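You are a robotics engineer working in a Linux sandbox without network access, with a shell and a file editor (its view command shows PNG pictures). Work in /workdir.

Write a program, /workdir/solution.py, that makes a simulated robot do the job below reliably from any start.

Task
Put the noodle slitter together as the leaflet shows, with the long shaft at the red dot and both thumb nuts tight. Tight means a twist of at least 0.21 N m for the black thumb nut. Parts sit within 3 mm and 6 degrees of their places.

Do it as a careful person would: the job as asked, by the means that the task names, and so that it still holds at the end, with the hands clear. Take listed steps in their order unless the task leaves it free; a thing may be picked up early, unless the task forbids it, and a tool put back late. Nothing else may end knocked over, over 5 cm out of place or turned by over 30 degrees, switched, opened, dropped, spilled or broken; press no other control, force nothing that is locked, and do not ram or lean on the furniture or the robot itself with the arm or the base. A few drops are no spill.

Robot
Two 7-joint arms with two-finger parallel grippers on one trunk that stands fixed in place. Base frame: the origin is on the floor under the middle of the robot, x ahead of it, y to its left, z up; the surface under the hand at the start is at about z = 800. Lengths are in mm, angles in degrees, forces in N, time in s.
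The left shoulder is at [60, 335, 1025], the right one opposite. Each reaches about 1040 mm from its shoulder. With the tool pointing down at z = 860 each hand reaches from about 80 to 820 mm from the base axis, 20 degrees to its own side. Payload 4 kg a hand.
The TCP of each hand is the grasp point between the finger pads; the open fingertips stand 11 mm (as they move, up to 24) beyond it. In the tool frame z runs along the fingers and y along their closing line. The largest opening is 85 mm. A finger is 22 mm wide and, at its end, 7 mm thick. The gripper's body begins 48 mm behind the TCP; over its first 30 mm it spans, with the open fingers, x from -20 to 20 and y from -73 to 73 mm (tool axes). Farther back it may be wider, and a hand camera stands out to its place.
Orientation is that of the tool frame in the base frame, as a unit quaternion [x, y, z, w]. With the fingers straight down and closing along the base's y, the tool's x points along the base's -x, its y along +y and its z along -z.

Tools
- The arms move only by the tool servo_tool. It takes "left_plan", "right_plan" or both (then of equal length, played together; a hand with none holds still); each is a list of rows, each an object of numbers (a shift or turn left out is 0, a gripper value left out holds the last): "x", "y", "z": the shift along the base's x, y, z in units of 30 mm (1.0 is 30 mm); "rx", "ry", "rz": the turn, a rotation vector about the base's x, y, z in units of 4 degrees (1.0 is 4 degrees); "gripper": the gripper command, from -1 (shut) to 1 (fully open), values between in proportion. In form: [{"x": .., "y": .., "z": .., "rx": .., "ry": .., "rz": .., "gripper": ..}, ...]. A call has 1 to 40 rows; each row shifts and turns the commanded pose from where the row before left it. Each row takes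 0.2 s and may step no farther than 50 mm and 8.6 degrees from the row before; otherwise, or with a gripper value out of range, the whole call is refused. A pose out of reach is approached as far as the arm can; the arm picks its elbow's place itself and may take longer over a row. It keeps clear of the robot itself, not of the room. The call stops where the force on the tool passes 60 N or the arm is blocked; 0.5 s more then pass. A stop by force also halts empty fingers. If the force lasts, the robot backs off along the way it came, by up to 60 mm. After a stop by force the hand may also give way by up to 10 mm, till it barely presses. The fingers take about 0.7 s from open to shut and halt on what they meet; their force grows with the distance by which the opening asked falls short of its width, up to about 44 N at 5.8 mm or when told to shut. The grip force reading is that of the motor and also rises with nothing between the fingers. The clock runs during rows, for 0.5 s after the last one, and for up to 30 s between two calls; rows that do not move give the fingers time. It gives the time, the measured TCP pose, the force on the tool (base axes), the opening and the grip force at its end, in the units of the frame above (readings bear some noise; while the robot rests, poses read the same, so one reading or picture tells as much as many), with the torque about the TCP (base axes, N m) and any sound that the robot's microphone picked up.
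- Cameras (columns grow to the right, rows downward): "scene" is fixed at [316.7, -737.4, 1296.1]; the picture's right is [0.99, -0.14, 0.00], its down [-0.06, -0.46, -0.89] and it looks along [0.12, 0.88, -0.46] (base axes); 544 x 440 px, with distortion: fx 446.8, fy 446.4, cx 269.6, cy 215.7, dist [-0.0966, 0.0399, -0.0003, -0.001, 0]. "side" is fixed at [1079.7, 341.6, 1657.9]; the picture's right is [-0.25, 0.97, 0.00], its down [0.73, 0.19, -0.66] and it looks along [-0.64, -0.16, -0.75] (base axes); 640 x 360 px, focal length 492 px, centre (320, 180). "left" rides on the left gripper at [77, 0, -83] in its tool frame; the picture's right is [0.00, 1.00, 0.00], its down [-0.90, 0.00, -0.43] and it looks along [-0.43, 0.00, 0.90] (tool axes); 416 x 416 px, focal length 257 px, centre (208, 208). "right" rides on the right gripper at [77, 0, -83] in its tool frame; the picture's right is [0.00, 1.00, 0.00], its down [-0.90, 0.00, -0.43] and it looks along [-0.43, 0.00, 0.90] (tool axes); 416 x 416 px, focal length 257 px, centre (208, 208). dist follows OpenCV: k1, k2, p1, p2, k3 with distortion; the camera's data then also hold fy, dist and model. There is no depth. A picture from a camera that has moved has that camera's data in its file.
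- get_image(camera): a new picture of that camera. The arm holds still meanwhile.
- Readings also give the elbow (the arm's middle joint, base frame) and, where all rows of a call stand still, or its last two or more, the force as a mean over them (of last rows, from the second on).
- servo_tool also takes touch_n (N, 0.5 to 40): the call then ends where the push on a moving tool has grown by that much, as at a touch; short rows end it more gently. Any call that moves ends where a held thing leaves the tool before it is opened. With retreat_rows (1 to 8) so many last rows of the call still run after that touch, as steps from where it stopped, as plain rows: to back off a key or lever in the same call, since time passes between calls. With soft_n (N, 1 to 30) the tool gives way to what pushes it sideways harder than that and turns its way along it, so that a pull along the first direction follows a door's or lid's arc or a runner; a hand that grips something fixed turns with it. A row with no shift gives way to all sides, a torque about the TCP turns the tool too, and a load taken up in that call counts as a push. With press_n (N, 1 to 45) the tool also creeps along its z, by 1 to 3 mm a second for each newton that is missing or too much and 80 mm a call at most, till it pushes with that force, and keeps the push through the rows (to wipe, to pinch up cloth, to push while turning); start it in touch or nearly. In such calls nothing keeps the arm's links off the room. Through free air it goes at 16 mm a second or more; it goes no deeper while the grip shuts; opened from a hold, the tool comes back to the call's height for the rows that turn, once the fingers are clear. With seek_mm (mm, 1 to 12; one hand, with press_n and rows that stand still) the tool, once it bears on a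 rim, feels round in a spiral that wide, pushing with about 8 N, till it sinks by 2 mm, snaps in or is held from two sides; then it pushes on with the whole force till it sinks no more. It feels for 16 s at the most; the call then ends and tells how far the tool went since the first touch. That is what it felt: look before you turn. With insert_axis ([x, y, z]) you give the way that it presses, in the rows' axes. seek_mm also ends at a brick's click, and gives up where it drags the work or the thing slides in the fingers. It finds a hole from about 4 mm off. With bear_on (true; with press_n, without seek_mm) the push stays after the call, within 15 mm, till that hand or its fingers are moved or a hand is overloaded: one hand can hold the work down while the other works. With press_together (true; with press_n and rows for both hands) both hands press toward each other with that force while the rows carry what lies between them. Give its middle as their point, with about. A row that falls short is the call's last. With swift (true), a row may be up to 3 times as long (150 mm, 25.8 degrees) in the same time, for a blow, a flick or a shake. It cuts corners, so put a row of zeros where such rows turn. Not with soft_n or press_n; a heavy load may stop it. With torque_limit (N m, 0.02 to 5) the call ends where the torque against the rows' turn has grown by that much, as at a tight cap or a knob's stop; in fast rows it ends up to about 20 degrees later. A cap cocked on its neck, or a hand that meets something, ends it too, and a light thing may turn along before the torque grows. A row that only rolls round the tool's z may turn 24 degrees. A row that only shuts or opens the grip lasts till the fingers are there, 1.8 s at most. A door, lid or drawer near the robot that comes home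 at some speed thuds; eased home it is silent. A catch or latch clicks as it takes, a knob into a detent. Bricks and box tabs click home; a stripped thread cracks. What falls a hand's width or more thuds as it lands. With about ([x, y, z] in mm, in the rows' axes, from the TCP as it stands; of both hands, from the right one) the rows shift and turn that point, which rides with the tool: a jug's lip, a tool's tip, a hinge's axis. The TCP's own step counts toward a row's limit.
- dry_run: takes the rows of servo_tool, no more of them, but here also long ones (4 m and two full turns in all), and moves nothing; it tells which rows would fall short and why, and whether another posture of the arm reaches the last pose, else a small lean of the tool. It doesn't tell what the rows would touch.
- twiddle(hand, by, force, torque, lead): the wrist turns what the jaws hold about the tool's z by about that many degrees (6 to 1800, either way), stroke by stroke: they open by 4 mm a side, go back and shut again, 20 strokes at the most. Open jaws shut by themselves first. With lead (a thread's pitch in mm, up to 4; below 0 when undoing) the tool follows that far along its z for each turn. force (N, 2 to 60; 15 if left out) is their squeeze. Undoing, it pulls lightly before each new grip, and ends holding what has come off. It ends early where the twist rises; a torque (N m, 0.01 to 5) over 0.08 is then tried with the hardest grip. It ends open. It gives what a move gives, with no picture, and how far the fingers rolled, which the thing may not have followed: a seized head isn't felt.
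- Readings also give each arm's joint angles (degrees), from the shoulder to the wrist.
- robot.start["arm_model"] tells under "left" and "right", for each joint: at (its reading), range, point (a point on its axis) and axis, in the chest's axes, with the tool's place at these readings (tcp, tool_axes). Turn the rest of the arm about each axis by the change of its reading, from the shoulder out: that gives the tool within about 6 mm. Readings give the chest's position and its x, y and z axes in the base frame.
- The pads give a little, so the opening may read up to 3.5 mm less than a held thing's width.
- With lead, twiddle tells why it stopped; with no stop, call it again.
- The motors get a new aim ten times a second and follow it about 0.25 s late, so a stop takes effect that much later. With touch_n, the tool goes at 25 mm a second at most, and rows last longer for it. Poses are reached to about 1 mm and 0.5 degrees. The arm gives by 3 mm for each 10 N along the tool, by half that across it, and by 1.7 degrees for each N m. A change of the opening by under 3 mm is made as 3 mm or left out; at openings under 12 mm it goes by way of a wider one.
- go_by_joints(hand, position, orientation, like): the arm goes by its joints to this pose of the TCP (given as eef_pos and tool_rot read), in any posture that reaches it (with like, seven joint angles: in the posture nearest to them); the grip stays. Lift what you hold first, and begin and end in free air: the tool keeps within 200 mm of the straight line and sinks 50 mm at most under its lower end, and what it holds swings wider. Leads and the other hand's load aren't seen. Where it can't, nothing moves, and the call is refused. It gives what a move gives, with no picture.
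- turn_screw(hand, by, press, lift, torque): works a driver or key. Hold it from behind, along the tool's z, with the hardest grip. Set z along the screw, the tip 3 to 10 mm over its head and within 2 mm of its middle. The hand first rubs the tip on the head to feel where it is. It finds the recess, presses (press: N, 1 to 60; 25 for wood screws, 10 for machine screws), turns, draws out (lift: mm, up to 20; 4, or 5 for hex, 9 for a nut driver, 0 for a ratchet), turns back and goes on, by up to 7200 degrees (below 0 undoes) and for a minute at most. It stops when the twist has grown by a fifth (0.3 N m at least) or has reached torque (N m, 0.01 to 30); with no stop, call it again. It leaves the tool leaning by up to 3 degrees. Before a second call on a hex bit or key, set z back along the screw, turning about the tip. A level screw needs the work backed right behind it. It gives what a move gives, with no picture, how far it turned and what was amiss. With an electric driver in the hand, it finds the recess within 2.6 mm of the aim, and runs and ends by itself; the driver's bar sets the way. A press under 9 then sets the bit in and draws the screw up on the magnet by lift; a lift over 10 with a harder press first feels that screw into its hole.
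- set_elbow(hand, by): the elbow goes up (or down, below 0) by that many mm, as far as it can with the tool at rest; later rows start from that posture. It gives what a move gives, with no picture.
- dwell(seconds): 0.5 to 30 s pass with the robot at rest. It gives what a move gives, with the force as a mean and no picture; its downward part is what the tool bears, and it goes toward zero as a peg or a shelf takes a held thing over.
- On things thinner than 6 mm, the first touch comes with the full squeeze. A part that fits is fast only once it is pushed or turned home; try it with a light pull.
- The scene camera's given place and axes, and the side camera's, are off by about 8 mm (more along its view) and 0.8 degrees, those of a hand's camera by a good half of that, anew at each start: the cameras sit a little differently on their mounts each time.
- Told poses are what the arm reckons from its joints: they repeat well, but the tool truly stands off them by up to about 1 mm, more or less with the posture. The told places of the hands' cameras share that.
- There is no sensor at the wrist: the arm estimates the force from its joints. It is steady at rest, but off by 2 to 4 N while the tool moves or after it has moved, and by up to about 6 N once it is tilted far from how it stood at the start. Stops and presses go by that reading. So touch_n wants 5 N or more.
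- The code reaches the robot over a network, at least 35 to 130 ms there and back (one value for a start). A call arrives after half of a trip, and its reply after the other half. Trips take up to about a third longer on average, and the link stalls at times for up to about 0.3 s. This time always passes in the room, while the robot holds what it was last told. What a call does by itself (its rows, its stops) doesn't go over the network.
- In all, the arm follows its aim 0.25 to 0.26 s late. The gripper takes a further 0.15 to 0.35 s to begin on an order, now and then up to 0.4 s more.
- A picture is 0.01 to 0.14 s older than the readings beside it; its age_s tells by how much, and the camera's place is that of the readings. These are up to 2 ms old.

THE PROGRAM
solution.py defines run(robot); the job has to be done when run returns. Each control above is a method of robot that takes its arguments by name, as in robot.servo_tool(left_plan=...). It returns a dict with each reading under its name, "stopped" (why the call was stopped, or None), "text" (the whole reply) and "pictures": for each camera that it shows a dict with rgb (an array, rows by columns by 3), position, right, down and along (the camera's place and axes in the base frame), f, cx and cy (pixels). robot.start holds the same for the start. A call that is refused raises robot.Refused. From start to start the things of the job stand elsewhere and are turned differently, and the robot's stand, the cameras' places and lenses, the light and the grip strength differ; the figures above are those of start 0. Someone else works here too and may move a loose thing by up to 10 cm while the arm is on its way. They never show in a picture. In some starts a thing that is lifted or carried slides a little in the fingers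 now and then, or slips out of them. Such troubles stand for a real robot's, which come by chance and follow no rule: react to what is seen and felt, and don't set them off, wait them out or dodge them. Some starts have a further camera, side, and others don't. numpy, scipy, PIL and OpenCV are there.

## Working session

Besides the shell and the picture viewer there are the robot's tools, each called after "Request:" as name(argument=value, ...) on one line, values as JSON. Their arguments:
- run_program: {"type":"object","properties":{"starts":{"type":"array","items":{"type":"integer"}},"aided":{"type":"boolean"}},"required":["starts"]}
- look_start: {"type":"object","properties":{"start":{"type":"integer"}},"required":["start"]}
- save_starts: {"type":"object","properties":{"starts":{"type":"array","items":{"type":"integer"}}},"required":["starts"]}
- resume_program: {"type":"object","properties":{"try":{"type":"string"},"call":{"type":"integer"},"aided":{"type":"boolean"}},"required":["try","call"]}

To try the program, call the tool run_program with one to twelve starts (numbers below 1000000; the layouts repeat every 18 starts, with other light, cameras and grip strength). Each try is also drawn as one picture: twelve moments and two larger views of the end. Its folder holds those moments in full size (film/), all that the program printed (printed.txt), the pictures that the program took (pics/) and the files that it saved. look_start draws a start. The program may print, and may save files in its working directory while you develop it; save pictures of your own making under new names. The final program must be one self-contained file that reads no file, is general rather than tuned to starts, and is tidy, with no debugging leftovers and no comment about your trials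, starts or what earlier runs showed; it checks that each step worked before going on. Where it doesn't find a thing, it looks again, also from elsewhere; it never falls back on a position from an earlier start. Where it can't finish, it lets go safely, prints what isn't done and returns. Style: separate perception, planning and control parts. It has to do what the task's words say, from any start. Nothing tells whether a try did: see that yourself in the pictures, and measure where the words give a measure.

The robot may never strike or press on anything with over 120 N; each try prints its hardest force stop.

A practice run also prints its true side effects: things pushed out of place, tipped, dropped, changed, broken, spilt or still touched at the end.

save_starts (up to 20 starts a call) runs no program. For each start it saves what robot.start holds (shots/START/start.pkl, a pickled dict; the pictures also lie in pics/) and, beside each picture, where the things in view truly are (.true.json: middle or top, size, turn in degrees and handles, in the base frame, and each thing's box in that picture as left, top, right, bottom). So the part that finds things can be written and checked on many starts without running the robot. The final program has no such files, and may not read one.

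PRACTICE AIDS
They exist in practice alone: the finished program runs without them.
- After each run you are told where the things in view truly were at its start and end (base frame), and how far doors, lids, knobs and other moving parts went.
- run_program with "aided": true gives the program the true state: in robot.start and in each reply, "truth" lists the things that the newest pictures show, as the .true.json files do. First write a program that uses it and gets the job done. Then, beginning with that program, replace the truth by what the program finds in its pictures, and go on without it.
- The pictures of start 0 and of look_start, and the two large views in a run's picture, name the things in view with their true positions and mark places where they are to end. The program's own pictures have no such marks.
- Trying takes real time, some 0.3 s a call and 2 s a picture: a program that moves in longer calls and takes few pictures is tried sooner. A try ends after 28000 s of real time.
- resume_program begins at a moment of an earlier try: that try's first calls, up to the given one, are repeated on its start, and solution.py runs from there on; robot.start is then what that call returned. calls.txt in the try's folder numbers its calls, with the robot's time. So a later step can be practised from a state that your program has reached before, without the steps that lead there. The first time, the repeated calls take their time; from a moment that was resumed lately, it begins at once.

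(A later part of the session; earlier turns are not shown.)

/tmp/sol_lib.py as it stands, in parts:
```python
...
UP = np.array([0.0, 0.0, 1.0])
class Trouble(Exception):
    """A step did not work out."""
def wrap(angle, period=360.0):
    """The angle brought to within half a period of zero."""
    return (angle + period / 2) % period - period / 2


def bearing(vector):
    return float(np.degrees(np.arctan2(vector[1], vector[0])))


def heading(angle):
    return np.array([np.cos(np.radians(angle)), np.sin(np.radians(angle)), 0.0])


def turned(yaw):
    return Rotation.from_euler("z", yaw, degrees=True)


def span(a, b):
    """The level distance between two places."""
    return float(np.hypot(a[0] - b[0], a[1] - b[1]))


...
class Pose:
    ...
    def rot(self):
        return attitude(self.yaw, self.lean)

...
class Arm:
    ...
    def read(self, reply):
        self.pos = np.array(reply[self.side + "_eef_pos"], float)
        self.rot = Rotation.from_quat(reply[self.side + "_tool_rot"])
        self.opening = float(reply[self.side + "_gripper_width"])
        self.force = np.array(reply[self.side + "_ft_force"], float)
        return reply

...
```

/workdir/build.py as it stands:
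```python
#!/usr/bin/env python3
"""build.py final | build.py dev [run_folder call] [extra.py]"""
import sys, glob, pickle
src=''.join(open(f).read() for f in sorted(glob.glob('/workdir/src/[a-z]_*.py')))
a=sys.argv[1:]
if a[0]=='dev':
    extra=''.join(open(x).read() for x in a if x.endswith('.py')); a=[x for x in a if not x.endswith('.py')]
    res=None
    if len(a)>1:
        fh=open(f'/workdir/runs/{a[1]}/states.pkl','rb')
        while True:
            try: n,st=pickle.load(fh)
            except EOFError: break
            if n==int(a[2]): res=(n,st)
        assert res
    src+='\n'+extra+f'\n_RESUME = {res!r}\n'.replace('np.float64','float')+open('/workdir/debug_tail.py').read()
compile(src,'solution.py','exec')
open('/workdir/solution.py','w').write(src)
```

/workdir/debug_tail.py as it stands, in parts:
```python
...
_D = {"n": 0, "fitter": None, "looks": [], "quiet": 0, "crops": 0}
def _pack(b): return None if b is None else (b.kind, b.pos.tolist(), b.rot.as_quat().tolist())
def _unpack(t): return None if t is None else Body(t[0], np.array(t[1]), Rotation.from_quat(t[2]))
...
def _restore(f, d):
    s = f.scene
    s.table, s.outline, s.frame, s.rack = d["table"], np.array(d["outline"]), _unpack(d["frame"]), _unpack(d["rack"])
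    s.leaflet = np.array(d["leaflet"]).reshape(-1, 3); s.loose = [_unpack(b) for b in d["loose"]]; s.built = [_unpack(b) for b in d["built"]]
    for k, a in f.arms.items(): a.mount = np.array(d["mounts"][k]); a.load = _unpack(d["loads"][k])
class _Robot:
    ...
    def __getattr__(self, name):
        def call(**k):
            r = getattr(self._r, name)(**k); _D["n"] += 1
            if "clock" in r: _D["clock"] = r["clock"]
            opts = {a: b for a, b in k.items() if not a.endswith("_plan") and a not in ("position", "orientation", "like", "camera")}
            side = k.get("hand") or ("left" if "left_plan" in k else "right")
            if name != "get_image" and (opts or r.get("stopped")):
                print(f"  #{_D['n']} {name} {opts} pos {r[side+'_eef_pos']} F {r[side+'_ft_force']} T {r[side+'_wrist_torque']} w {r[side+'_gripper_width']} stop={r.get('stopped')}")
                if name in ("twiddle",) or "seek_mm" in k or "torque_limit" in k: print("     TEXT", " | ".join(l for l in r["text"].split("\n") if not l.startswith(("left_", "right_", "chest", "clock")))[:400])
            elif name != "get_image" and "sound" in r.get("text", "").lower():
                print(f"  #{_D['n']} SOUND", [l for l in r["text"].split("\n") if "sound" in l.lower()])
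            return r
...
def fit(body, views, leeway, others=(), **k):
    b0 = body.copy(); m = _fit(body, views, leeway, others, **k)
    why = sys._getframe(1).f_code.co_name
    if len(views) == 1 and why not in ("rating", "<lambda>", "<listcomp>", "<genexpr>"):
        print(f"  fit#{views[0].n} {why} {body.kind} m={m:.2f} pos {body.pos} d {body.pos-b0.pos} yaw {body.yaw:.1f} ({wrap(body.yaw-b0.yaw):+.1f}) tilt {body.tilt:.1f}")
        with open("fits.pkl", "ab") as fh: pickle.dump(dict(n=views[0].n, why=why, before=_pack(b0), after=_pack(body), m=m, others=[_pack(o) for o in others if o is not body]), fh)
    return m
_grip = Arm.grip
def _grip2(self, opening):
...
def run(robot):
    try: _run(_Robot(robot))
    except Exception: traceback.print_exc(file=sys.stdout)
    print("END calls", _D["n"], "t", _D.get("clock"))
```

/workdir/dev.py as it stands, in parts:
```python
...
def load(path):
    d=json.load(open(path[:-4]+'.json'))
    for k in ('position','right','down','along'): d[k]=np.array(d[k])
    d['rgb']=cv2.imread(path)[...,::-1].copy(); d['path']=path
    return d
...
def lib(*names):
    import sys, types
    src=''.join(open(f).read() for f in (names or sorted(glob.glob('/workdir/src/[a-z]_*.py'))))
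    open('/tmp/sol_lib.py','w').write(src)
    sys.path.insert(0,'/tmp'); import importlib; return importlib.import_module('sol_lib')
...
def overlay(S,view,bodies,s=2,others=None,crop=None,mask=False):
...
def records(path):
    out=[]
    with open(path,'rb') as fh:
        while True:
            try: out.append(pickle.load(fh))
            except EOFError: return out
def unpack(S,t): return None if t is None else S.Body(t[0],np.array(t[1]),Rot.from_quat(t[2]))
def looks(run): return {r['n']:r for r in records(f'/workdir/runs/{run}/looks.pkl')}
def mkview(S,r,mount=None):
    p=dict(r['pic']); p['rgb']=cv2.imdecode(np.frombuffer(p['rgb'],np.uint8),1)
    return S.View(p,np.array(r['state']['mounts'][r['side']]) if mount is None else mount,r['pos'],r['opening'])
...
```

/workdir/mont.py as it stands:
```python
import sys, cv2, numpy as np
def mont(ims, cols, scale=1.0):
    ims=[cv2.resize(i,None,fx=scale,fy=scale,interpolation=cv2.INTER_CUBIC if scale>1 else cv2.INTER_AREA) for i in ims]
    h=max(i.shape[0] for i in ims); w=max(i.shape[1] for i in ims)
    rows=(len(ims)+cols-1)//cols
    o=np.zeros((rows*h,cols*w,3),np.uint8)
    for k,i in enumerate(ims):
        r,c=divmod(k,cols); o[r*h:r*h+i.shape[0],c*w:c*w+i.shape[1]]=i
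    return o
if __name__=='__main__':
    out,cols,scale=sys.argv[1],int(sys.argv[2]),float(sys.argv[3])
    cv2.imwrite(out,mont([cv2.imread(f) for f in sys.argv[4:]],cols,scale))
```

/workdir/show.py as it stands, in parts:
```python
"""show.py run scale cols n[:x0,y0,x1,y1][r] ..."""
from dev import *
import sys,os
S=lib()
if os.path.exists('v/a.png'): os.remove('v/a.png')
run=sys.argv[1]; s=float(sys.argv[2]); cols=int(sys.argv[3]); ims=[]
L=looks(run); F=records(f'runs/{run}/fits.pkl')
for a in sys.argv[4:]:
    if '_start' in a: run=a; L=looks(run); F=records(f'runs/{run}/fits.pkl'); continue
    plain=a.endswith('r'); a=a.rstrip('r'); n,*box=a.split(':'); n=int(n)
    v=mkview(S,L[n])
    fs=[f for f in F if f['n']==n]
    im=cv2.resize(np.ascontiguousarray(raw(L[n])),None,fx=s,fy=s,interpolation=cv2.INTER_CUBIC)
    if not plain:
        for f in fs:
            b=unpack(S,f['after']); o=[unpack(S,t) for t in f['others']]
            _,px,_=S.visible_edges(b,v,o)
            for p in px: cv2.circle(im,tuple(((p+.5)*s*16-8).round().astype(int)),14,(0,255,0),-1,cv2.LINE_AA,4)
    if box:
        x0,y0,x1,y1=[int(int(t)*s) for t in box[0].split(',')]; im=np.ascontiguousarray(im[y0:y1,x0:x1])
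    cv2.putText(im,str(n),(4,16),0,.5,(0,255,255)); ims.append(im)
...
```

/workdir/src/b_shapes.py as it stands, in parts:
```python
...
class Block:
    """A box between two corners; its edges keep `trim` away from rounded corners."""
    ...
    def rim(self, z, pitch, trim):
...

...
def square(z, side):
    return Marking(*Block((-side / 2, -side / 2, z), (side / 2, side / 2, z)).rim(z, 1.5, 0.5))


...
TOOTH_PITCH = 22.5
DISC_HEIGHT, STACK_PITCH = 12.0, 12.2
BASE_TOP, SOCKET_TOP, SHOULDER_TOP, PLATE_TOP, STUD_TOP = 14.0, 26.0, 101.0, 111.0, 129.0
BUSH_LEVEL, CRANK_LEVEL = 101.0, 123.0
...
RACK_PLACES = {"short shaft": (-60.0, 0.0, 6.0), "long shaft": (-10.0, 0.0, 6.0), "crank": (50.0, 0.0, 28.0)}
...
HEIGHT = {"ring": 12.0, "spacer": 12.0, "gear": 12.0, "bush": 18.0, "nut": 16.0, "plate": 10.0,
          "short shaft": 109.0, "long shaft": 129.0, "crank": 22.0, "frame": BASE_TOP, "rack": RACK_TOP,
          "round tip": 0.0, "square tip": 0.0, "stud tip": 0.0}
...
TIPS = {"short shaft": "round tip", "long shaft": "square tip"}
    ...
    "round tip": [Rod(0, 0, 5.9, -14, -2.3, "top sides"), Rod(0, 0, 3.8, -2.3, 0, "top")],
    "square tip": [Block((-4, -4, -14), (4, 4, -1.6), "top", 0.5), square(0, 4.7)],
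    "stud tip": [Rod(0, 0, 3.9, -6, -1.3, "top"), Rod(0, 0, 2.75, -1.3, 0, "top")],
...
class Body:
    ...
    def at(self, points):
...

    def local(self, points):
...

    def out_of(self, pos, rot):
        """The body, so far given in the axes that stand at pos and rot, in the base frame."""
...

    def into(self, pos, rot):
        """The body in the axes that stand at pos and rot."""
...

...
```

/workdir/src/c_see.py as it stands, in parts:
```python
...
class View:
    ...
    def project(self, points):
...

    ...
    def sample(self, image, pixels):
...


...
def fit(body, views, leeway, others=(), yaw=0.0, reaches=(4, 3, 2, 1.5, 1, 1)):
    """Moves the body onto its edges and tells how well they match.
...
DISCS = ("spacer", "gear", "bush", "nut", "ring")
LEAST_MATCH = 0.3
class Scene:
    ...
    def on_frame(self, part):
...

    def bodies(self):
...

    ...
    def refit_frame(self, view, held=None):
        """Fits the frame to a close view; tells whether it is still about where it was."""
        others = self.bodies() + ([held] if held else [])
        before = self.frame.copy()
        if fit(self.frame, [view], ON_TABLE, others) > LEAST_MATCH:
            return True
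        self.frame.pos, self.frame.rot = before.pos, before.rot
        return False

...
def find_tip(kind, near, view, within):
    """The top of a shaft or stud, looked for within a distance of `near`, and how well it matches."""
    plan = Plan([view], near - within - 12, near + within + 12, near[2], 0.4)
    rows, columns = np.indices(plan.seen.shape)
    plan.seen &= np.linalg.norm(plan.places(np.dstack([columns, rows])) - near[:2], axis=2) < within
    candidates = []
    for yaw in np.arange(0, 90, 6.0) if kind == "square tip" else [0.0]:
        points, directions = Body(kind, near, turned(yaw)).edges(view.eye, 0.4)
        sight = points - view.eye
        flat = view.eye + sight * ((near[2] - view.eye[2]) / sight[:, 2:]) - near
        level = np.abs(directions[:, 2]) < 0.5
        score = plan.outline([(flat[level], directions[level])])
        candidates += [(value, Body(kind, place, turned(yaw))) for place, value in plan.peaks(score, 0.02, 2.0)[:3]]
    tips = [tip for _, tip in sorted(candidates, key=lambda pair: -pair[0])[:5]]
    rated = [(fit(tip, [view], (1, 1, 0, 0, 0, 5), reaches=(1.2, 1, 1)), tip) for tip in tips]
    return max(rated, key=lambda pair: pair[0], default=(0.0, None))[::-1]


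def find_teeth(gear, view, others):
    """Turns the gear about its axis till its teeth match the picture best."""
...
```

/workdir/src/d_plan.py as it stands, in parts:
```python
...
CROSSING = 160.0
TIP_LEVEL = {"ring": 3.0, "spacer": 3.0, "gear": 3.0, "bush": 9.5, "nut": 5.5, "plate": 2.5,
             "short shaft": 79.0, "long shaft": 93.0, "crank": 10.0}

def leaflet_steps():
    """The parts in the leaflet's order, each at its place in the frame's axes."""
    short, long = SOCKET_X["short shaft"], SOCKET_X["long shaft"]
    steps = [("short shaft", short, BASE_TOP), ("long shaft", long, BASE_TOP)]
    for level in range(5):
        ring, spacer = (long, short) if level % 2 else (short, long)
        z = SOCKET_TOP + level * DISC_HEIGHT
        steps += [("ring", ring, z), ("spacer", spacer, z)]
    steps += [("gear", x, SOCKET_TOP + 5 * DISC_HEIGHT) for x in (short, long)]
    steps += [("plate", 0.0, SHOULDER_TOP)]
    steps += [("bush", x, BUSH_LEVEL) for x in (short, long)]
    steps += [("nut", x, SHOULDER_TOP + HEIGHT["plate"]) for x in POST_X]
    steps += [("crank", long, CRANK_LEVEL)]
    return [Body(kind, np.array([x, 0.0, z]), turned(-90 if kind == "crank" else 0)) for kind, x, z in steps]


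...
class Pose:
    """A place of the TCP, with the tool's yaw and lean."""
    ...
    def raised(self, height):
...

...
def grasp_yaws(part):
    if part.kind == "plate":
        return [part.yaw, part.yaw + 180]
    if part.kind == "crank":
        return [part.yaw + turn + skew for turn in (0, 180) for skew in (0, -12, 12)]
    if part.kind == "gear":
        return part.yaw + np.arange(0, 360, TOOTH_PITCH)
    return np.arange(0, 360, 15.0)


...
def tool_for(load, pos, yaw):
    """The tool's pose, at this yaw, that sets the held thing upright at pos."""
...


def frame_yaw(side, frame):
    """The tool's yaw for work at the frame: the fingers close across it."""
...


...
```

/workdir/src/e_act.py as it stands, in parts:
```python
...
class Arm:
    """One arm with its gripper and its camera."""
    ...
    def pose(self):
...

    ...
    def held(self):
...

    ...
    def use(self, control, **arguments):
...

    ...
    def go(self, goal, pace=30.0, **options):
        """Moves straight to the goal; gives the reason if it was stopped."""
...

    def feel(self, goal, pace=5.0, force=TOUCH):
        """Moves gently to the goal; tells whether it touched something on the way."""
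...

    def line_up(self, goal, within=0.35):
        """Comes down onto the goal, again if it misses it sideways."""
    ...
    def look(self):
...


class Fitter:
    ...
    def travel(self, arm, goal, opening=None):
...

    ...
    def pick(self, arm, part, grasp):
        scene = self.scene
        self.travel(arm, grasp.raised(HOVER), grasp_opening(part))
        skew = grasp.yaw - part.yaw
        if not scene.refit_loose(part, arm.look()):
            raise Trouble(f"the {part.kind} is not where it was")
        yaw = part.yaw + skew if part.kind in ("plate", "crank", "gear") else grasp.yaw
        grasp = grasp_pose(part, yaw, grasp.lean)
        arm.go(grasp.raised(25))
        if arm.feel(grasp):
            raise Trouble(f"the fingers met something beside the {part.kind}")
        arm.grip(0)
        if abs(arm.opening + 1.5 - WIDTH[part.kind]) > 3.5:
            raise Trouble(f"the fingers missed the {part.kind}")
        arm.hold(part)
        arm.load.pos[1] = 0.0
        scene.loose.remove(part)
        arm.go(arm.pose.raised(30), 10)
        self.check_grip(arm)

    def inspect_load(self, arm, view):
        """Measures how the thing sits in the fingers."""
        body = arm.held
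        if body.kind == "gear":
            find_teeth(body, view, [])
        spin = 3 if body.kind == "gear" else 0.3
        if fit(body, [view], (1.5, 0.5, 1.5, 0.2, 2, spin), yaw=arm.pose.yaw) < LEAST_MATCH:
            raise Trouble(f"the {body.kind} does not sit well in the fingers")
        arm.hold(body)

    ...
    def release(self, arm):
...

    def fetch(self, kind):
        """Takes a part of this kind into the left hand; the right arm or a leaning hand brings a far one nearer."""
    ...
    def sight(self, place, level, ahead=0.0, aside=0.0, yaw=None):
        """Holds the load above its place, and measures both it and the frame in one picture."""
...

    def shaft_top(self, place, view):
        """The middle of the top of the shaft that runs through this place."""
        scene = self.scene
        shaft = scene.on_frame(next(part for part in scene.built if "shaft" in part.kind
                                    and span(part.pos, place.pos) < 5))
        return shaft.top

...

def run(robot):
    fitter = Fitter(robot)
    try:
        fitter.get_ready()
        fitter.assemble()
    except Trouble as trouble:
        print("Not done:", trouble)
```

View /workdir/v/a.png

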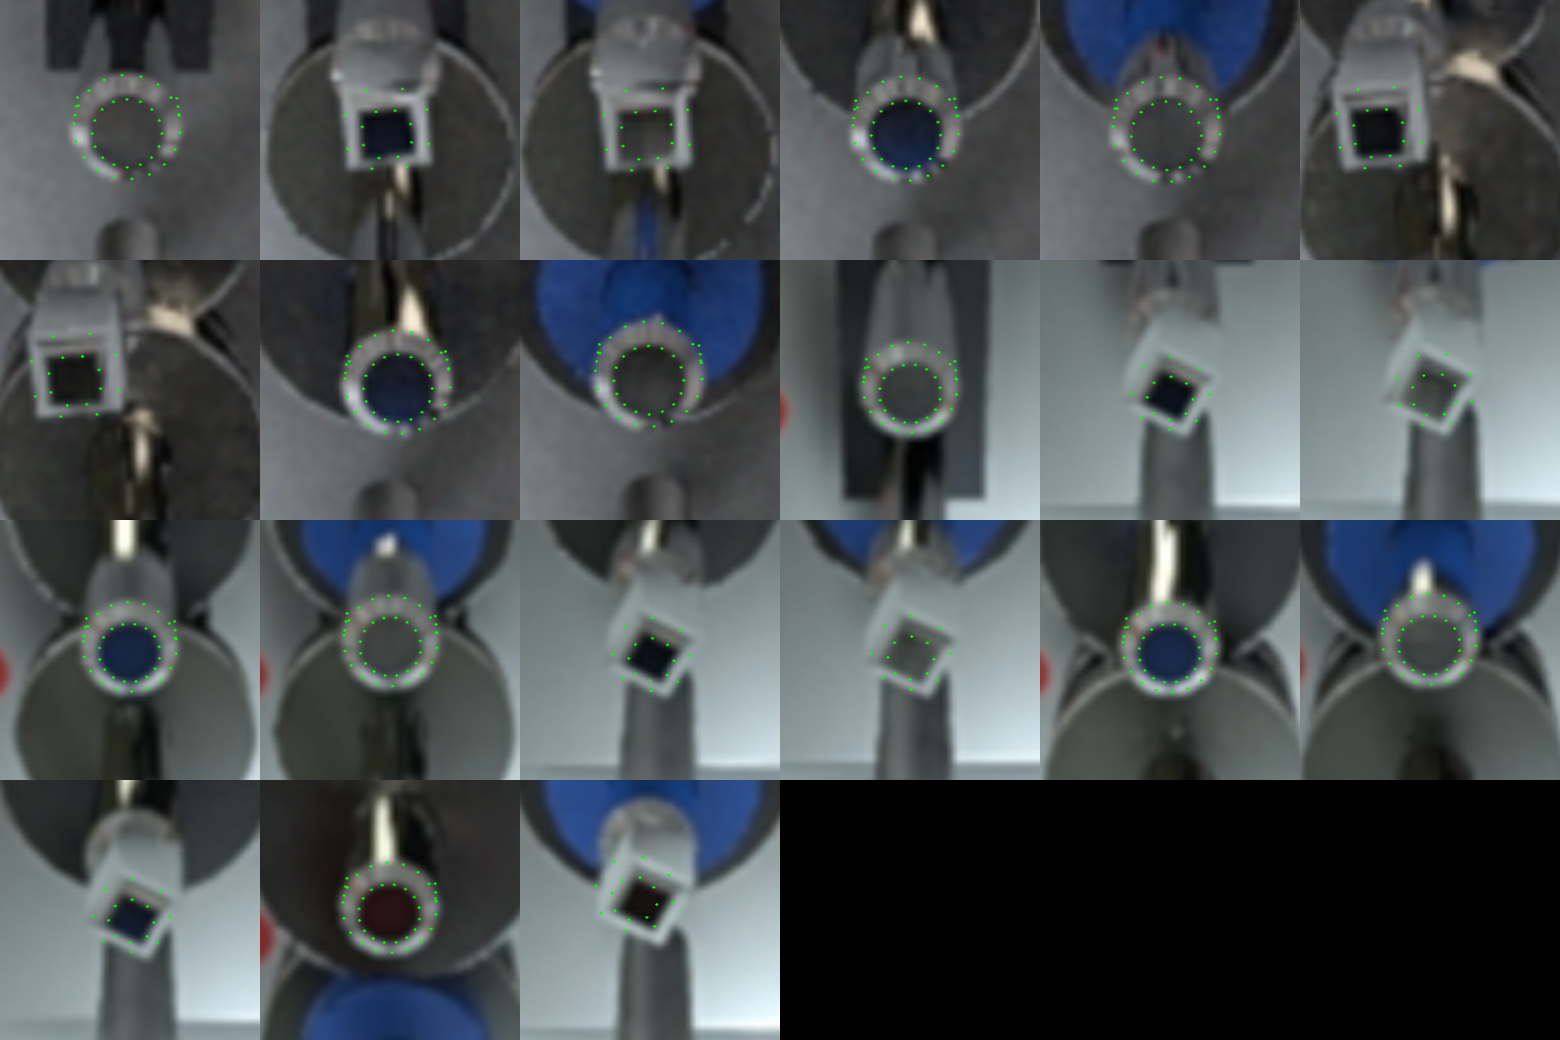

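```bash
cd /workdir && python3 - <<'EOF'
p='src/b_shapes.py'; s=open(p).read()
s=s.replace(".rim(z, 1.5, 0.5))",".rim(z, 0.6, 0.5))")
s=s.replace('''"square tip": [Block((-4, -4, -14), (4, 4, -1.6), "top", 0.5), square(0, 4.7)],''','''"square tip": [Block((-3.9, -3.9, -14), (3.9, 3.9, -1.6), ""), square(-1.6, 7.8), square(0, 4.7)],''')
open(p,'w').write(s)
p='src/c_see.py'; s=open(p).read()
s=s.replace('''    return max(rated, key=lambda pair: pair[0], default=(0.0, None))[::-1]
''','''    score, tip = max(rated, key=lambda pair: pair[0], default=(0.0, None))
    if tip and kind == "square tip":
        tip.rot = turned(square_yaw(tip.pos, 3.6, view))
        score = fit(tip, [view], (1, 1, 0, 0, 0, 1), reaches=(1, 1))
    return tip, score


def square_yaw(middle, radius, view):
    """The turn of a level square, from the way that edges run within the radius of its middle."""
    xs, ys = np.meshgrid(*[np.arange(-radius - 1, radius + 1.1, 0.25)] * 2)
    patch = view.sample(view.tone, view.project(middle + np.dstack([xs, ys, 0 * xs]))).sum(2)
    gy, gx = np.gradient(patch)
    slope = (gx + 1j * gy)[np.hypot(xs, ys) < radius]
    return float(np.degrees(np.angle((slope ** 4 / (np.abs(slope) + 1e-9)).sum())) / 4)
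''')
open(p,'w').write(s)
EOF
python3 t4.py 008_start0 008_start3 | grep long
cat > t5.py <<'EOF'
from dev import *
import sys
S=lib(); ims=[]
for run in sys.argv[1:]:
    L=looks(run); F=records(f'runs/{run}/fits.pkl')
    for n,r in L.items():
        if r['why']!='sight': continue
        v=mkview(S,r); rot=Rot.from_quat(r['rot'])
        b=unpack(S,r['state']['loads']['left']).out_of(r['pos'],rot); yaw=S.bearing(rot.apply([-1,0,0]))
        l0=b.into(r['pos'],rot)
        if b.kind=='gear': S.find_teeth(b,v,[])
        m=S.fit(b,[v],(1.5,.5,1.5,.2,2,3),yaw=yaw); l=b.into(r['pos'],rot)
        print(run,n,b.kind,round(m,2),l.pos-l0.pos,np.degrees(l.rot.apply(S.UP)[:2]),round(b.yaw,1))
        if b.kind=='gear': ims.append(overlay(S,v,[b],4,crop=(b.top,260)))
cv2.imwrite('v/a.png',mont(ims,3))
EOF
rm -f v/a.png; python3 t5.py 008_start0 008_start3
```

```text
008_start0 98 long shaft 0.77 [-0.45  0.36  0.  ] -40.5 0.1
008_start0 113 long shaft 0.73 [-0.56  0.32  0.  ] -42.9 0.09
008_start0 166 long shaft 0.78 [-0.3   5.11  0.  ] -42.4 0.09
008_start0 181 long shaft 0.76 [0.92 5.23 0.  ] -41.8 0.08
008_start3 98 long shaft 0.65 [ 0.97 -0.08  0.  ] -39.4 0.1
008_start3 117 long shaft 0.55 [-0.31  0.4   0.  ] -39.5 0.06
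008_start3 170 long shaft 0.65 [1.11 0.1  0.  ] -40.1 0.06
008_start3 193 long shaft 0.61 [1.1  0.14 0.  ] -39.7 0.06
008_start3 238 long shaft 0.66 [1.29 0.15 0.  ] -40.2 0.07
008_start3 268 long shaft 0.53 [-1.36 -1.91  0.  ] -39.6 0.06
008_start0 47 short shaft 0.67 [-0.09 -0.57 -0.48] [ 0.01 -0.2 ] -71.1
008_start0 66 long shaft 0.83 [ 2.49 -0.12  0.17] [-0.8 -0.1] -131.8
008_start0 83 ring 0.73 [ 0.54 -0.53 -0.29] [-0.58  0.17] 0.2
008_start0 98 spacer 0.75 [ 0.34 -0.55 -0.39] [-1.08 -0.04] -15.8
008_start0 113 ring 0.75 [ 0.62 -0.59 -0.61] [-0.63 -0.06] -45.4
008_start0 130 spacer 0.79 [ 0.31 -0.47 -0.45] [-1.83  0.23] -0.3
008_start0 145 ring 0.73 [ 0.33 -0.67 -0.49] [-0.82  0.36] -75.1
008_start0 166 spacer 0.73 [ 0.34 -0.83 -0.69] [-1.61  0.07] 14.0
008_start0 181 ring 0.77 [-0.23 -0.59 -1.05] [-0.64  0.11] -90.1
008_start0 208 spacer 0.79 [ 0.43 -0.71 -0.4 ] [-1.53 -0.1 ] 32.3
008_start0 223 ring 0.74 [ 0.05 -0.33 -0.76] [-0.52 -0.1 ] -120.1
008_start3 47 short shaft 0.7 [-1.49 -0.81 -0.09] [0.97 0.51] 96.2
008_start3 65 long shaft 0.61 [-2.21  0.34 -0.05] [ 2.   -0.29] 143.0
008_start3 83 ring 0.66 [ 0.48  0.47 -0.02] [ 0.81 -0.12] -71.9
008_start3 98 spacer 0.69 [-1.03 -0.24  0.4 ] [ 1.08 -0.  ] -41.9
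008_start3 117 ring 0.66 [-0.27 -0.   -0.48] [0.69 0.11] 108.0
008_start3 132 spacer 0.66 [-1.22 -0.12  0.48] [0.51 0.12] -87.6
008_start3 147 ring 0.66 [-0.82 -0.03 -0.14] [0.7  0.33] -102.3
008_start3 170 spacer 0.69 [-0.77  0.02  0.5 ] [0.82 0.25] -42.1
008_start3 193 ring 0.69 [ 0.2   0.19 -0.11] [ 0.13 -0.25] -132.0
008_start3 208 spacer 0.7 [-1.2  -0.11  0.15] [0.1  0.13] -57.9
008_start3 223 ring 0.65 [ 0.01 -0.19 -0.09] [0.67 0.05] -162.6
008_start3 238 spacer 0.7 [-0.5   0.01  0.22] [0.15 0.04] -57.5
008_start3 253 gear 0.79 [-0.12  0.01 -1.16] [-0.65  0.25] -38.0
008_start3 268 gear 0.8 [ 0.43  0.27 -1.1 ] [-1.04 -0.18] -44.0
```

View /workdir/v/a.png

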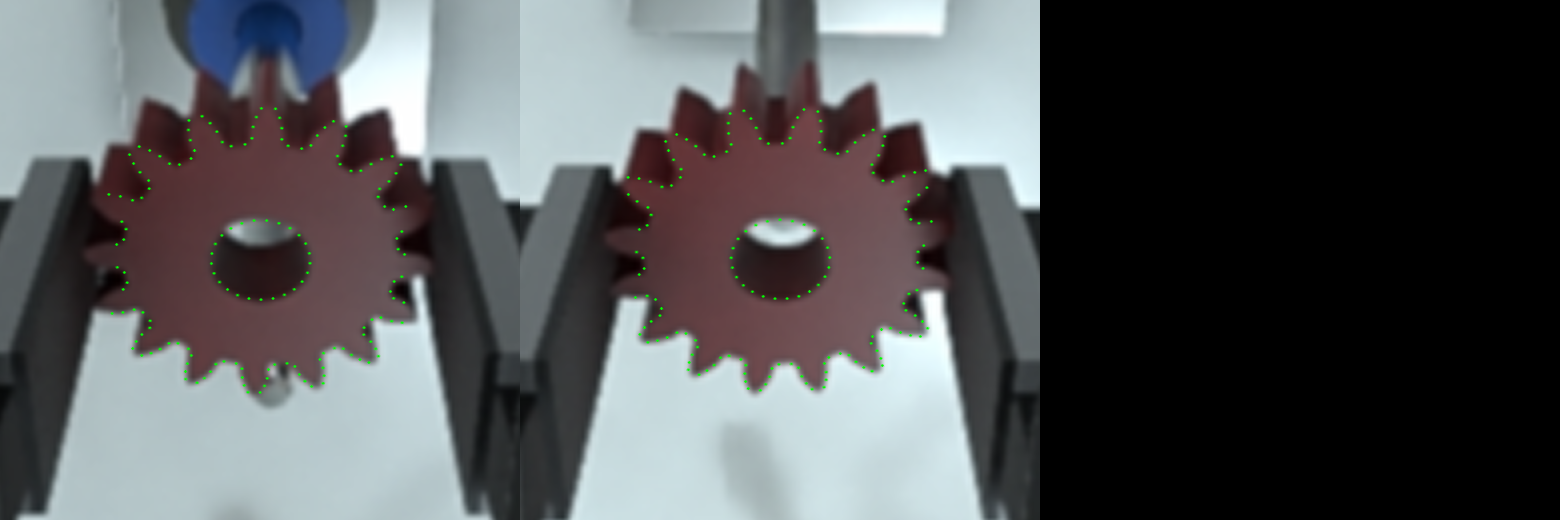

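```bash
cd /workdir && python3 - <<'EOF'
p='src/d_plan.py'; s=open(p).read()
s=s.replace('''"bush": 9.5, "nut": 5.5, "plate": 2.5,''','''"bush": 11.5, "nut": 5.0, "plate": 2.5,''')
s=s.replace('''"crank": 10.0}''','''"crank": 7.0}''')
s=s.replace("z = SOCKET_TOP + level * DISC_HEIGHT","z = SOCKET_TOP + level * STACK_PITCH").replace("SOCKET_TOP + 5 * DISC_HEIGHT","SOCKET_TOP + 5 * STACK_PITCH")
s=s.replace('SHOULDER_TOP + HEIGHT["plate"]','PLATE_TOP')
s=s.replace("return part.yaw + np.arange(0, 360, TOOTH_PITCH)","return part.yaw + np.arange(TOOTH_PITCH / 2, 360, TOOTH_PITCH)")
open(p,'w').write(s)
p='src/c_see.py'; s=open(p).read()
s=s.replace('''        others = self.bodies()
        if part.kind in DISCS:''','''        others = self.bodies()
        if part.kind not in RACK_PLACES:
            part.pos[2] = self.table
        if part.kind in DISCS:''')
open(p,'w').write(s)
p='src/e_act.py'; s=open(p).read()
s=s.replace('''        yaw = part.yaw + skew if part.kind in ("plate", "crank", "gear") else grasp.yaw
''','''        yaw = part.yaw + skew if part.kind in ("plate", "crank") else grasp.yaw
        if part.kind == "gear":
            yaw += wrap(part.yaw + TOOTH_PITCH / 2 - yaw, TOOTH_PITCH)
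''')
s=s.replace('''        spin = 3 if body.kind == "gear" else 0.3
        if fit(body, [view], (1.5, 0.5, 1.5, 0.2, 2, spin), yaw=arm.pose.yaw) < LEAST_MATCH:''','''        spin = {"gear": 3, "crank": 3}.get(body.kind, 0.3)
        pitch = 0.3 if body.kind in TIPS else 1.0
        if fit(body, [view], (1.0, 0.5, 1.5, 0.2, pitch, spin), yaw=arm.pose.yaw) < LEAST_MATCH:''')
a=s.index("    def shaft_top(self")
b=s.index("def run(robot)")
s=s[:a]+'''    def shaft_tip(self, place, view):
        """The top of the shaft that runs through this place; the shaft may lean in its socket."""
        shaft = next(part for part in self.scene.built if part.kind in TIPS and span(part.pos, place.pos) < 5)
        tip, score = find_tip(TIPS[shaft.kind], self.scene.on_frame(shaft).top, view, 8)
        if score < LEAST_MATCH:
            raise Trouble(f"the top of the {shaft.kind} is not to be seen")
        return tip

    def over(self, point, yaw=None):
        return tool_for(self.arm.load, point, frame_yaw("left", self.scene.frame) if yaw is None else yaw)

    def yaw_for(self, yaw, period):
        """The tool's yaw that gives the load this yaw, up to its symmetry."""
        return self.arm.pose.yaw + wrap(yaw - self.arm.held.yaw, period)

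    def enter(self, mouth, depth, within=0.6):
        """Lines the load up above the pose where it begins to go on, and lowers it."""
        arm = self.arm
        arm.go(mouth.raised(max(arm.pos[2] - mouth.pos[2] - 5, 10)))
        arm.line_up(mouth.raised(3), within)
        if arm.feel(mouth.raised(-depth), 3) and arm.pos[2] > mouth.pos[2] - depth + 2:
            raise Trouble(f"the {arm.load.kind} did not go on")

    def fit_shaft(self, place):
        arm, frame = self.arm, self.scene.frame
        self.sight(place, SOCKET_TOP + 20)
        seat = self.over(frame.at(place.pos))
        self.enter(seat.raised(SOCKET_TOP - BASE_TOP), 7)
        arm.feel(seat.raised(-4), 2)
        self.release(arm)
        arm.go(arm.pose.raised(45))

    def fit_disc(self, place):
        arm, scene = self.arm, self.scene
        view = self.sight(place, CROSSING, ahead=30)
        tip = self.shaft_tip(place, view)
        yaw = None
        if place.kind == "gear" and scene.built[-1].kind == "gear":
            mate = scene.on_frame(scene.built[-1])
            find_teeth(mate, view, scene.bodies()[:-1] + [arm.held])
            fit(mate, [view], (1, 1, 1, 0, 0, 3), scene.bodies()[:-1] + [arm.held])
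            yaw = self.yaw_for(2 * scene.frame.yaw - mate.yaw + TOOTH_PITCH / 2, TOOTH_PITCH)
        self.enter(self.over(tip.pos, yaw), 8)
        seat = self.over(scene.frame.at(place.pos), yaw)
        arm.feel(seat.raised(max(-3, tip.pos[2] - 43 - seat.pos[2])))
        self.release(arm)
        arm.go(arm.pose.raised(30))

    def fit_plate(self, place):
        arm, frame = self.arm, self.scene.frame
        self.sight(place, CROSSING, aside=55)
        seat = self.over(frame.at(place.pos), self.yaw_for(frame.yaw, 180))
        arm.go(seat.raised(CROSSING - 5 - SHOULDER_TOP))
        self.enter(seat.raised(STUD_TOP - SHOULDER_TOP), 12, 0.35)
        arm.feel(seat.raised(-4), 3)
        self.release(arm)
        arm.go(arm.pose.raised(30))

    def fit_bush(self, place):
        arm, frame = self.arm, self.scene.frame
        view = self.sight(place, CROSSING, ahead=30)
        self.enter(self.over(self.shaft_tip(place, view).pos), 7)
        seat = self.over(frame.at(place.pos))
        arm.feel(seat.raised(PLATE_TOP - BUSH_LEVEL + 2), 3)
        arm.feel(seat.raised(-4), 2)
        self.release(arm)
        arm.go(arm.pose.raised(30))

    def fit_nut(self, place):
        arm, frame = self.arm, self.scene.frame
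        view = self.sight(place, CROSSING, ahead=30)
        tip, score = find_tip("stud tip", frame.at((*place.pos[:2], STUD_TOP)), view, 3)
        print("stud", score, frame.local(tip.pos))
        mouth = self.over(tip.pos)
        arm.go(mouth.raised(20))
        arm.line_up(mouth.raised(3))
        arm.feel(mouth.raised(-8), 2, 6)
        for _ in range(5):
            reply = arm.use("twiddle", by=1800, force=15, torque=0.35, lead=1.25)
            if "twist" in reply["text"]:
                break
        arm.load = None
        arm.go(arm.pose.raised(30))

    def fit_crank(self, place):
        arm, frame = self.arm, self.scene.frame
        goal = frame.yaw + place.yaw
        view = self.sight(place, CROSSING, ahead=30, yaw=self.yaw_for(goal, 360))
        tip = self.shaft_tip(place, view)
        yaw = self.yaw_for(goal + wrap(tip.yaw - goal, 90), 360)
        self.enter(self.over(tip.pos, yaw), 8)
        arm.feel(self.over(frame.at(place.pos), yaw).raised(-8), 3)
        arm.go(self.over(arm.held.pos + UP, self.yaw_for(goal, 360)))
        self.release(arm)
        arm.go(arm.pose.raised(50))

    def check_part(self, place):
        arm, scene = self.arm, self.scene
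        yaw = frame_yaw("left", scene.frame)
        self.travel(arm, Pose(scene.frame.at((*place.pos[:2], CROSSING + 25)) + 25 * heading(yaw + 90), yaw), 85)
        view = arm.look()
        scene.built.append(place)
        scene.refit_frame(view)
        part = scene.on_frame(place)
        if part.kind == "gear":
            find_teeth(part, view, scene.bodies()[:-1])
        fit(part, [view], (1, 1, 2, 1, 1, 5), scene.bodies()[:-1])

    def assemble(self):
        ways = {"short shaft": self.fit_shaft, "long shaft": self.fit_shaft, "plate": self.fit_plate,
                "bush": self.fit_bush, "nut": self.fit_nut, "crank": self.fit_crank}
        for place in self.steps[len(self.scene.built):]:
            self.fetch(place.kind)
            ways.get(place.kind, self.fit_disc)(place)
            self.check_part(place)


'''+s[b:]
open(p,'w').write(s)
p='debug_tail.py'; s=open(p).read()
s=s.replace('''s.built = [_unpack(b) for b in d["built"]]''','''s.built = f.steps[:len(d["built"])]''')
s=s.replace('''stop={r.get('stopped')}")''','''stop={(r.get('stopped') or '').replace('stopped in ','').replace('the force on the tool changed by as much as was asked','TOUCH').replace('; the commanded pose now lies on the row','').replace("'s line, as far along as the tool got",'')}")''')
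s=s.replace('''if len(views) == 1 and why not in ("rating", "<lambda>", "<listcomp>", "<genexpr>"):''','''if len(views) == 1 and why not in ("rating", "<lambda>", "<listcomp>", "<genexpr>", "find_tip"):''')
s=s.replace('''_grip = Arm.grip''','''_ftip = find_tip
def find_tip(kind, near, view, *a, **k):
    tip, m = _ftip(kind, near, view, *a, **k)
    if tip:
        print(f"  tip#{view.n} {kind} m={m:.2f} off {_D['fitter'].scene.frame.rot.inv().apply(tip.pos-near)} yaw {tip.yaw:.1f}")
        with open("fits.pkl", "ab") as fh: pickle.dump(dict(n=view.n, why="tip", before=_pack(tip), after=_pack(tip), m=m, others=[]), fh)
    return tip, m
_grip = Arm.grip''')
s=s.replace('''    print("END calls", _D["n"], "t", _D.get("clock"))''','''    print("END calls", _D["n"], "t", _D.get("clock"))''')
open(p,'w').write(s)
EOF
python3 build.py dev 008_start3 275
```

```text
(no output)
```

Request:
resume_program(try="008_start3", call=275)

```text
start 3: the program ran to its end; ended at 909 s after 119 calls; force stops 0; side effects: cassette crank is still touched; picture: runs/010_start3/film.png
truly, at the start (base frame, mm): slitter frame middle [429.0, 92.0, 865.0], turned 78.0 degrees; short shaft middle [484.0, 576.0, 861.0], turned -86.0 degrees; long shaft middle [488.0, 526.0, 871.0], turned -86.0 degrees; steel slitting ring middle [606.0, 327.0, 806.0], turned -63.0 degrees; blue spacer middle [442.0, -119.0, 806.0], turned -53.0 degrees; steel slitting ring middle [399.0, 525.0, 806.0], turned -124.0 degrees; blue spacer middle [265.0, 7.0, 806.0], turned -66.0 degrees; steel slitting ring middle [244.0, 606.0, 806.0], turned 11.0 degrees; blue spacer middle [320.0, 115.0, 806.0], turned 104.0 degrees; steel slitting ring middle [387.0, 380.0, 806.0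], turned 149.0 degrees; blue spacer middle [438.0, 268.0, 806.0], turned 68.0 degrees; steel slitting ring middle [578.0, 404.0, 806.0], turned -11.0 degrees; blue spacer middle [479.0, -198.0, 806.0], turned -169.0 degrees; red gear middle [582.0, 101.0, 806.0], turned 96.0 degrees; red gear middle [370.0, -160.0, 806.0], turned -48.0 degrees; bearing plate middle [580.0, -44.0, 805.0], turned -92.0 degrees
truly, at the end (base frame, mm): slitter frame middle [429.0, 92.0, 865.0], turned 78.0 degrees; short shaft middle [425.0, 72.0, 869.0], turned 95.0 degrees; long shaft middle [433.0, 111.0, 879.0], turned 141.0 degrees; steel slitting ring middle [433.0, 111.0, 844.0], turned 44.0 degrees; blue spacer middle [425.0, 72.0, 869.0], turned -110.0 degrees; steel slitting ring middle [434.0, 111.0, 869.0], turned 102.0 degrees; blue spacer middle [434.0, 111.0, 857.0], turned -111.0 degrees; steel slitting ring middle [425.0, 72.0, 881.0], turned -151.0 degrees; blue spacer middle [433.0, 112.0, 832.0], turned 65.0 degrees; steel slitting ring middle [425.0, 72.0, 832.0], turned 76.0 degrees; blue spacer middle [425.0, 72.0, 844.0], turned -21.0 degrees; steel slitting ring middle [425.0, 72.0, 856.0], turned -115.0 degrees; blue spacer middle [433.0, 111.0, 881.0], turned 132.0 degrees; red gear middle [425.0, 72.0, 893.0], turned 52.0 degrees; red gear middle [433.0, 111.0, 893.0], turned -89.0 degrees; bearing plate middle [429.0, 92.0, 907.0], turned -102.0 degrees
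5] F [0.9 1.4 1.8]
  fit#373 inspect_load nut m=0.74 pos [420.85  48.74 959.48] d [ 0.17  0.58 -0.11] yaw -86.8 (-0.0) tilt 0.3
  fit#373 refit_frame frame m=0.70 pos [429.71  92.8  800.49] d [-0.4   1.06  0.  ] yaw 77.7 (-0.4) tilt 0.0
  tip#373 stud tip m=0.52 off [-0.8   0.21  0.  ] yaw 0.0
stud 0.51901115268786 [-75.8    0.21 129.  ]
  #375 line_up in 1: err [-0.08  0.17  0.39] yaw 0.11 lean 0.1
  #376 servo_tool {'touch_n': 6} pos [413.9, 18.0, 949.4] F [1.2, 1.2, 0.3] T [-0.11, 0.2, -0.09] w 30.0 stop=
  #377 twiddle {'hand': 'left', 'by': 1800, 'force': 15, 'torque': 0.35, 'lead': 1.25} pos [413.5, 19.6, 945.2] F [1.5, -0.6, -1.6] T [-0.01, 0.13, 0.08] w 44.8 stop=
     TEXT fingers rolled: 870.0 | strokes: 6
  #378 twiddle {'hand': 'left', 'by': 1800, 'force': 15, 'torque': 0.35, 'lead': 1.25} pos [413.6, 17.9, 942.9] F [0.2, 0.9, -1.1] T [-0.22, -0.14, -0.05] w 44.4 stop=
     TEXT fingers rolled: 720.0 | strokes: 5
  #379 twiddle {'hand': 'left', 'by': 1800, 'force': 15, 'torque': 0.35, 'lead': 1.25} pos [413.2, 18.5, 941.6] F [1.4, 0.0, -0.4] T [-0.14, 0.2, -0.05] w 44.0 stop=the twist at the wrist rose to the torque asked for
     TEXT fingers rolled: 604.0 | strokes: 6 | stopped: the twist at the wrist rose to the torque asked for
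  fit#382 refit_frame frame m=0.66 pos [429.81  92.73 800.49] d [ 0.1  -0.07  0.  ] yaw 77.6 (-0.1) tilt 0.0
  fit#382 check_part nut m=0.71 pos [413.61  18.41 912.  ] d [-0.12 -1.07  0.51] yaw 77.6 (-0.0) tilt 0.4
== call 382 t=880.6 step 19 crank
  fit#384 refit_loose rack m=0.62 pos [488.81 515.49 800.49] d [ 0.39 -0.63  0.  ] yaw -85.9 (+0.1) tilt 0.0
  fit#384 refit_loose crank m=0.68 pos [492.15 463.55 827.07] d [ 0.32 -1.66  0.44] yaw -86.1 (+0.0) tilt 0.6
  #386 servo_tool {'touch_n': 8.0} pos [492.7, 463.0, 857.3] F [0.6, -0.2, -0.1] T [0.03, 0.1, -0.06] w 39.6 stop=
  #387 grip 0 -> 22.0 pos [492.7 463.  857.3] F [ 0.5 -0.7 -0.5]
  fit#391 inspect_load crank m=0.81 pos [459.72  98.48 961.59] d [ 0.81 -0.34  1.32] yaw -12.7 (-0.5) tilt 0.4
  fit#391 refit_frame frame m=0.69 pos [429.97  91.64 800.49] d [ 0.15 -1.1   0.  ] yaw 77.9 (+0.3) tilt 0.0
  tip#391 square tip m=0.77 off [-0.59  0.18  0.  ] yaw -37.0
  #393 line_up in 1: err [0.02 0.28 0.21] yaw 0.18 lean -0.4
  #394 servo_tool {'touch_n': 8.0} pos [434.0, 110.5, 970.8] F [-1.1, -0.9, 1.6] T [0.07, -0.24, -0.02] w 22.0 stop=row 4 (left hand): TOUCH
!! TROUBLE at call 394: the crank did not go on
Not done: the crank did not go on
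END calls 394 t 909.4
```

```bash
cd /workdir && cut -c1-200 runs/010_start3/printed.txt | head -62; python3 show.py 010_start3 2 3 $(python3 -c "
from dev import *
print(*[f'{n}:60,0,356,330' for n,r in looks('010_start3').items() if r['why']=='sight'][:7])") | head
```

```text
== call 275 t=None step 14 plate
  fit#277 refit_loose plate m=0.75 pos [580.22 -44.35 800.49] d [0.83 0.03 0.  ] yaw 87.7 (-0.1) tilt 0.0
  #279 servo_tool {'touch_n': 8.0} pos [580.3, -44.4, 825.2] F [0.8, 1.3, 0.9] T [-0.19, 0.04, 0.03] w 58.4 stop=
  #280 grip 0 -> 39.6 pos [580.4 -44.6 826.1] F [0.2 1.3 3.6]
  fit#283 inspect_load plate m=0.69 pos [376.01 104.03 961.36] d [-0.13 -0.23  0.67] yaw 77.2 (-0.0) tilt 0.3
  fit#283 refit_frame frame m=0.66 pos [428.48  91.36 800.49] d [-0.96 -0.38  0.  ] yaw 78.7 (+1.4) tilt 0.0
  #294 line_up in 9: err [ 0.55  0.68 -0.03] yaw -0.19 lean 0.1
  #295 servo_tool {'touch_n': 8.0} pos [429.5, 91.2, 942.7] F [3.5, -0.1, 0.7] T [0.1, -0.05, -0.26] w 39.6 stop=
  #296 servo_tool {'touch_n': 8.0} pos [429.5, 91.6, 935.5] F [4.3, -0.1, -2.2] T [-0.11, 0.12, -0.38] w 39.6 stop=row 5 (left hand): TOUCH
  #297 grip 56 -> 56.0 pos [429.3  91.6 935.7] F [0.6 0.3 0. ]
  fit#300 refit_frame frame m=0.73 pos [429.86  91.38 800.49] d [1.38 0.02 0.  ] yaw 77.7 (-1.0) tilt 0.0
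  fit#300 check_part plate m=0.70 pos [429.34  92.72 902.77] d [-0.51  1.33  1.28] yaw 77.8 (+0.0) tilt 0.4
== call 300 t=553.8 step 15 bush
  fit#302 refit_loose bush m=0.81 pos [285.51 -87.61 800.49] d [-0.37  0.58  0.  ] yaw 0.0 (-0.0) tilt 0.0
  #304 servo_tool {'touch_n': 8.0} pos [285.9, -88.1, 835.9] F [1.4, 2.3, 2.0] T [-0.31, 0.15, 0.12] w 44.4 stop=
  #305 grip 0 -> 26.0 pos [285.8 -88.  835.8] F [1.3 2.2 2.2]
  fit#308 inspect_load bush m=0.77 pos [432.11 102.06 960.58] d [-0.14  0.49 -0.11] yaw -42.3 (+0.0) tilt 1.0
  fit#308 refit_frame frame m=0.62 pos [429.25  91.52 800.49] d [-0.61  0.13  0.  ] yaw 77.7 (-0.0) tilt 0.0
  tip#308 round tip m=0.76 off [ 0.04 -0.19  0.  ] yaw 0.0
  #310 line_up in 1: err [-0.04  0.27  0.08] yaw 0.19 lean -0.8
  #311 servo_tool {'touch_n': 8.0} pos [425.6, 71.5, 952.2] F [1.2, 0.0, 0.8] T [0.0, 0.03, 0.04] w 26.0 stop=
  #312 servo_tool {'touch_n': 8.0} pos [424.6, 71.4, 948.6] F [2.0, 0.8, 1.4] T [-0.06, 0.14, 0.0] w 26.0 stop=
  #313 servo_tool {'touch_n': 8.0} pos [425.1, 70.9, 939.1] F [1.6, 2.0, 1.0] T [-0.16, 0.26, 0.12] w 26.0 stop=row 8 (left hand): TOUCH
  #314 grip 42 -> 41.6 pos [425.1  70.9 939.1] F [1.9 1.9 0.7]
  fit#317 refit_frame frame m=0.76 pos [430.29  92.36 800.49] d [1.04 0.84 0.  ] yaw 77.9 (+0.1) tilt 0.0
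  fit#317 check_part bush m=0.78 pos [425.8   71.91 901.97] d [-0.29 -0.89  0.48] yaw 77.9 (+0.0) tilt 0.3
== call 317 t=578.2 step 16 bush
  fit#319 refit_loose bush m=0.84 pos [ 283.9  -257.72  800.49] d [-0.28  0.99  0.  ] yaw 0.0 (+0.0) tilt 0.0
  #321 servo_tool {'touch_n': 8.0} pos [284.0, -257.6, 835.8] F [1.0, 0.6, 0.0] T [0.1, 0.22, -0.01] w 44.0 stop=
  #322 grip 0 -> 26.0 pos [ 283.9 -257.8  836.2] F [ 0.9  0.6 -0.3]
  fit#325 inspect_load bush m=0.74 pos [441.95 141.07 961.33] d [ 0.14 -0.03  0.45] yaw -26.7 (-0.0) tilt 1.0
  fit#325 refit_frame frame m=0.61 pos [429.    91.12 800.49] d [-1.3  -1.23  0.  ] yaw 77.8 (-0.1) tilt 0.0
  tip#325 square tip m=0.59 off [ 0.52 -1.29  0.  ] yaw -39.4
  #333 line_up in 7: err [-0.45  0.17  0.25] yaw 0.45 lean -0.5
  #334 servo_tool {'touch_n': 8.0} pos [434.0, 111.2, 971.2] F [1.0, 1.9, 0.8] T [-0.36, 0.1, -0.1] w 26.0 stop=
  #335 servo_tool {'touch_n': 8.0} pos [433.8, 111.4, 949.3] F [2.0, 0.5, 0.8] T [-0.07, 0.4, 0.01] w 26.0 stop=
  #336 servo_tool {'touch_n': 8.0} pos [433.2, 111.0, 939.5] F [1.9, 1.4, 2.3] T [-0.2, 0.26, -0.01] w 26.0 stop=row 9 (left hand): TOUCH
  #337 grip 42 -> 41.6 pos [433.2 110.9 939.4] F [1.4 2.1 1.2]
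  fit#340 refit_frame frame m=0.74 pos [429.92  91.14 800.49] d [0.92 0.01 0.  ] yaw 77.7 (-0.1) tilt 0.0
  fit#340 check_part bush m=0.77 pos [433.48 110.73 903.2 ] d [-0.7   0.06  1.71] yaw 77.7 (-0.0) tilt 0.2
== call 340 t=610.7 step 17 nut
  fit#342 refit_loose nut m=0.83 pos [322.85 184.98 800.49] d [-0.64  1.98  0.  ] yaw -0.0 (+0.0) tilt 0.0
  #344 servo_tool {'touch_n': 8.0} pos [323.4, 185.0, 828.9] F [2.1, 1.9, 1.2] T [-0.27, 0.23, 0.0] w 48.4 stop=
  #345 grip 0 -> 28.8 pos [323.4 184.7 829. ] F [1.9 1.8 1.3]
  fit#348 inspect_load nut m=0.85 pos [452.54 194.9  959.6 ] d [ 0.29  0.57 -0.49] yaw -27.5 (+0.0) tilt 0.3
  fit#348 refit_frame frame m=0.63 pos [429.53  91.28 800.49] d [-0.39  0.14  0.  ] yaw 77.9 (+0.2) tilt 0.0
  tip#348 stud tip m=0.44 off [ 0.26 -0.1   0.  ] yaw 0.0
stud 0.4449829958413253 [ 75.26  -0.1  129.  ]
  #356 line_up in 7: err [0.31 0.08 0.21] yaw -0.04 lean -0.3
  #357 servo_tool {'touch_n': 6} pos [444.9, 164.1, 957.8] F [1.6, 2.1, 0.5] T [-0.31, 0.18, -0.01] w 28.8 stop=row 5 (left hand): TOUCH
  #358 twiddle {'hand': 'left', 'by': 1800, 'force': 15, 'torque': 0.35, 'lead': 1.25} pos [445.3, 163.0, 955.2] F [0.3, 1.5, 0.8] T [-0.28, 0.02, 0.0] w 0.0 stop=the grip shut on nothing
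     TEXT fingers rolled: 140.0 | strokes: 2 | stopped: the grip shut on nothing
  #359 twiddle {'hand': 'left', 'by': 1800, 'force': 15, 'torque': 0.35, 'lead': 1.25} pos [445.3, 163.0, 955.2] F [0.2, 1.4, 0.9] T [-0.27, -0.01, 0.0] w 0.0 stop=the jaws are shut, and hold nothing
     TEXT fingers rolled: 0.0 | strokes: 0 | stopped: the jaws are shut, and hold nothing
  #360 twiddle {'hand': 'left', 'by': 1800, 'force': 15, 'torque': 0.35, 'lead': 1.25} pos [445.3, 163.0, 955.2] F [0.3, 1.5, 0.8] T [-0.27, 0.0, 0.0] w 0.0 stop=the jaws are shut, and hold nothing
     TEXT fingers rolled: 0.0 | strokes: 0 | stopped: the jaws are shut, and hold nothing
  #361 twiddle {'hand': 'left', 'by': 1800, 'force': 15, 'torque': 0.35, 'lead': 1.25} pos [445.3, 163.0, 955.2] F [0.3, 1.5, 0.8] T [-0.29, 0.01, 0.0] w 0.0 stop=the jaws are shut, and hold nothing
     TEXT fingers rolled: 0.0 | strokes: 0 | stopped: the jaws are shut, and hold nothing
  #362 twiddle {'hand': 'left', 'by': 1800, 'force': 15, 'torque': 0.35, 'lead': 1.25} pos [445.3, 163.0, 955.2] F [0.3, 1.7, 0.9] T [-0.31, -0.01, 0.0] w 0.0 stop=the jaws are shut, and hold nothing
     TEXT fingers rolled: 0.0 | strokes: 0 | stopped: the jaws are shut, and hold nothing
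  fit#365 refit_frame frame m=0.68 pos [430.11  91.74 800.49] d [0.58 0.46 0.  ] yaw 78.1 (+0.2) tilt 0.0
  fit#365 check_part nut m=0.11 pos [445.77 164.9  911.4 ] d [ 0.15 -0.22 -0.09] yaw 78.1 (+0.0) tilt 0.1
```

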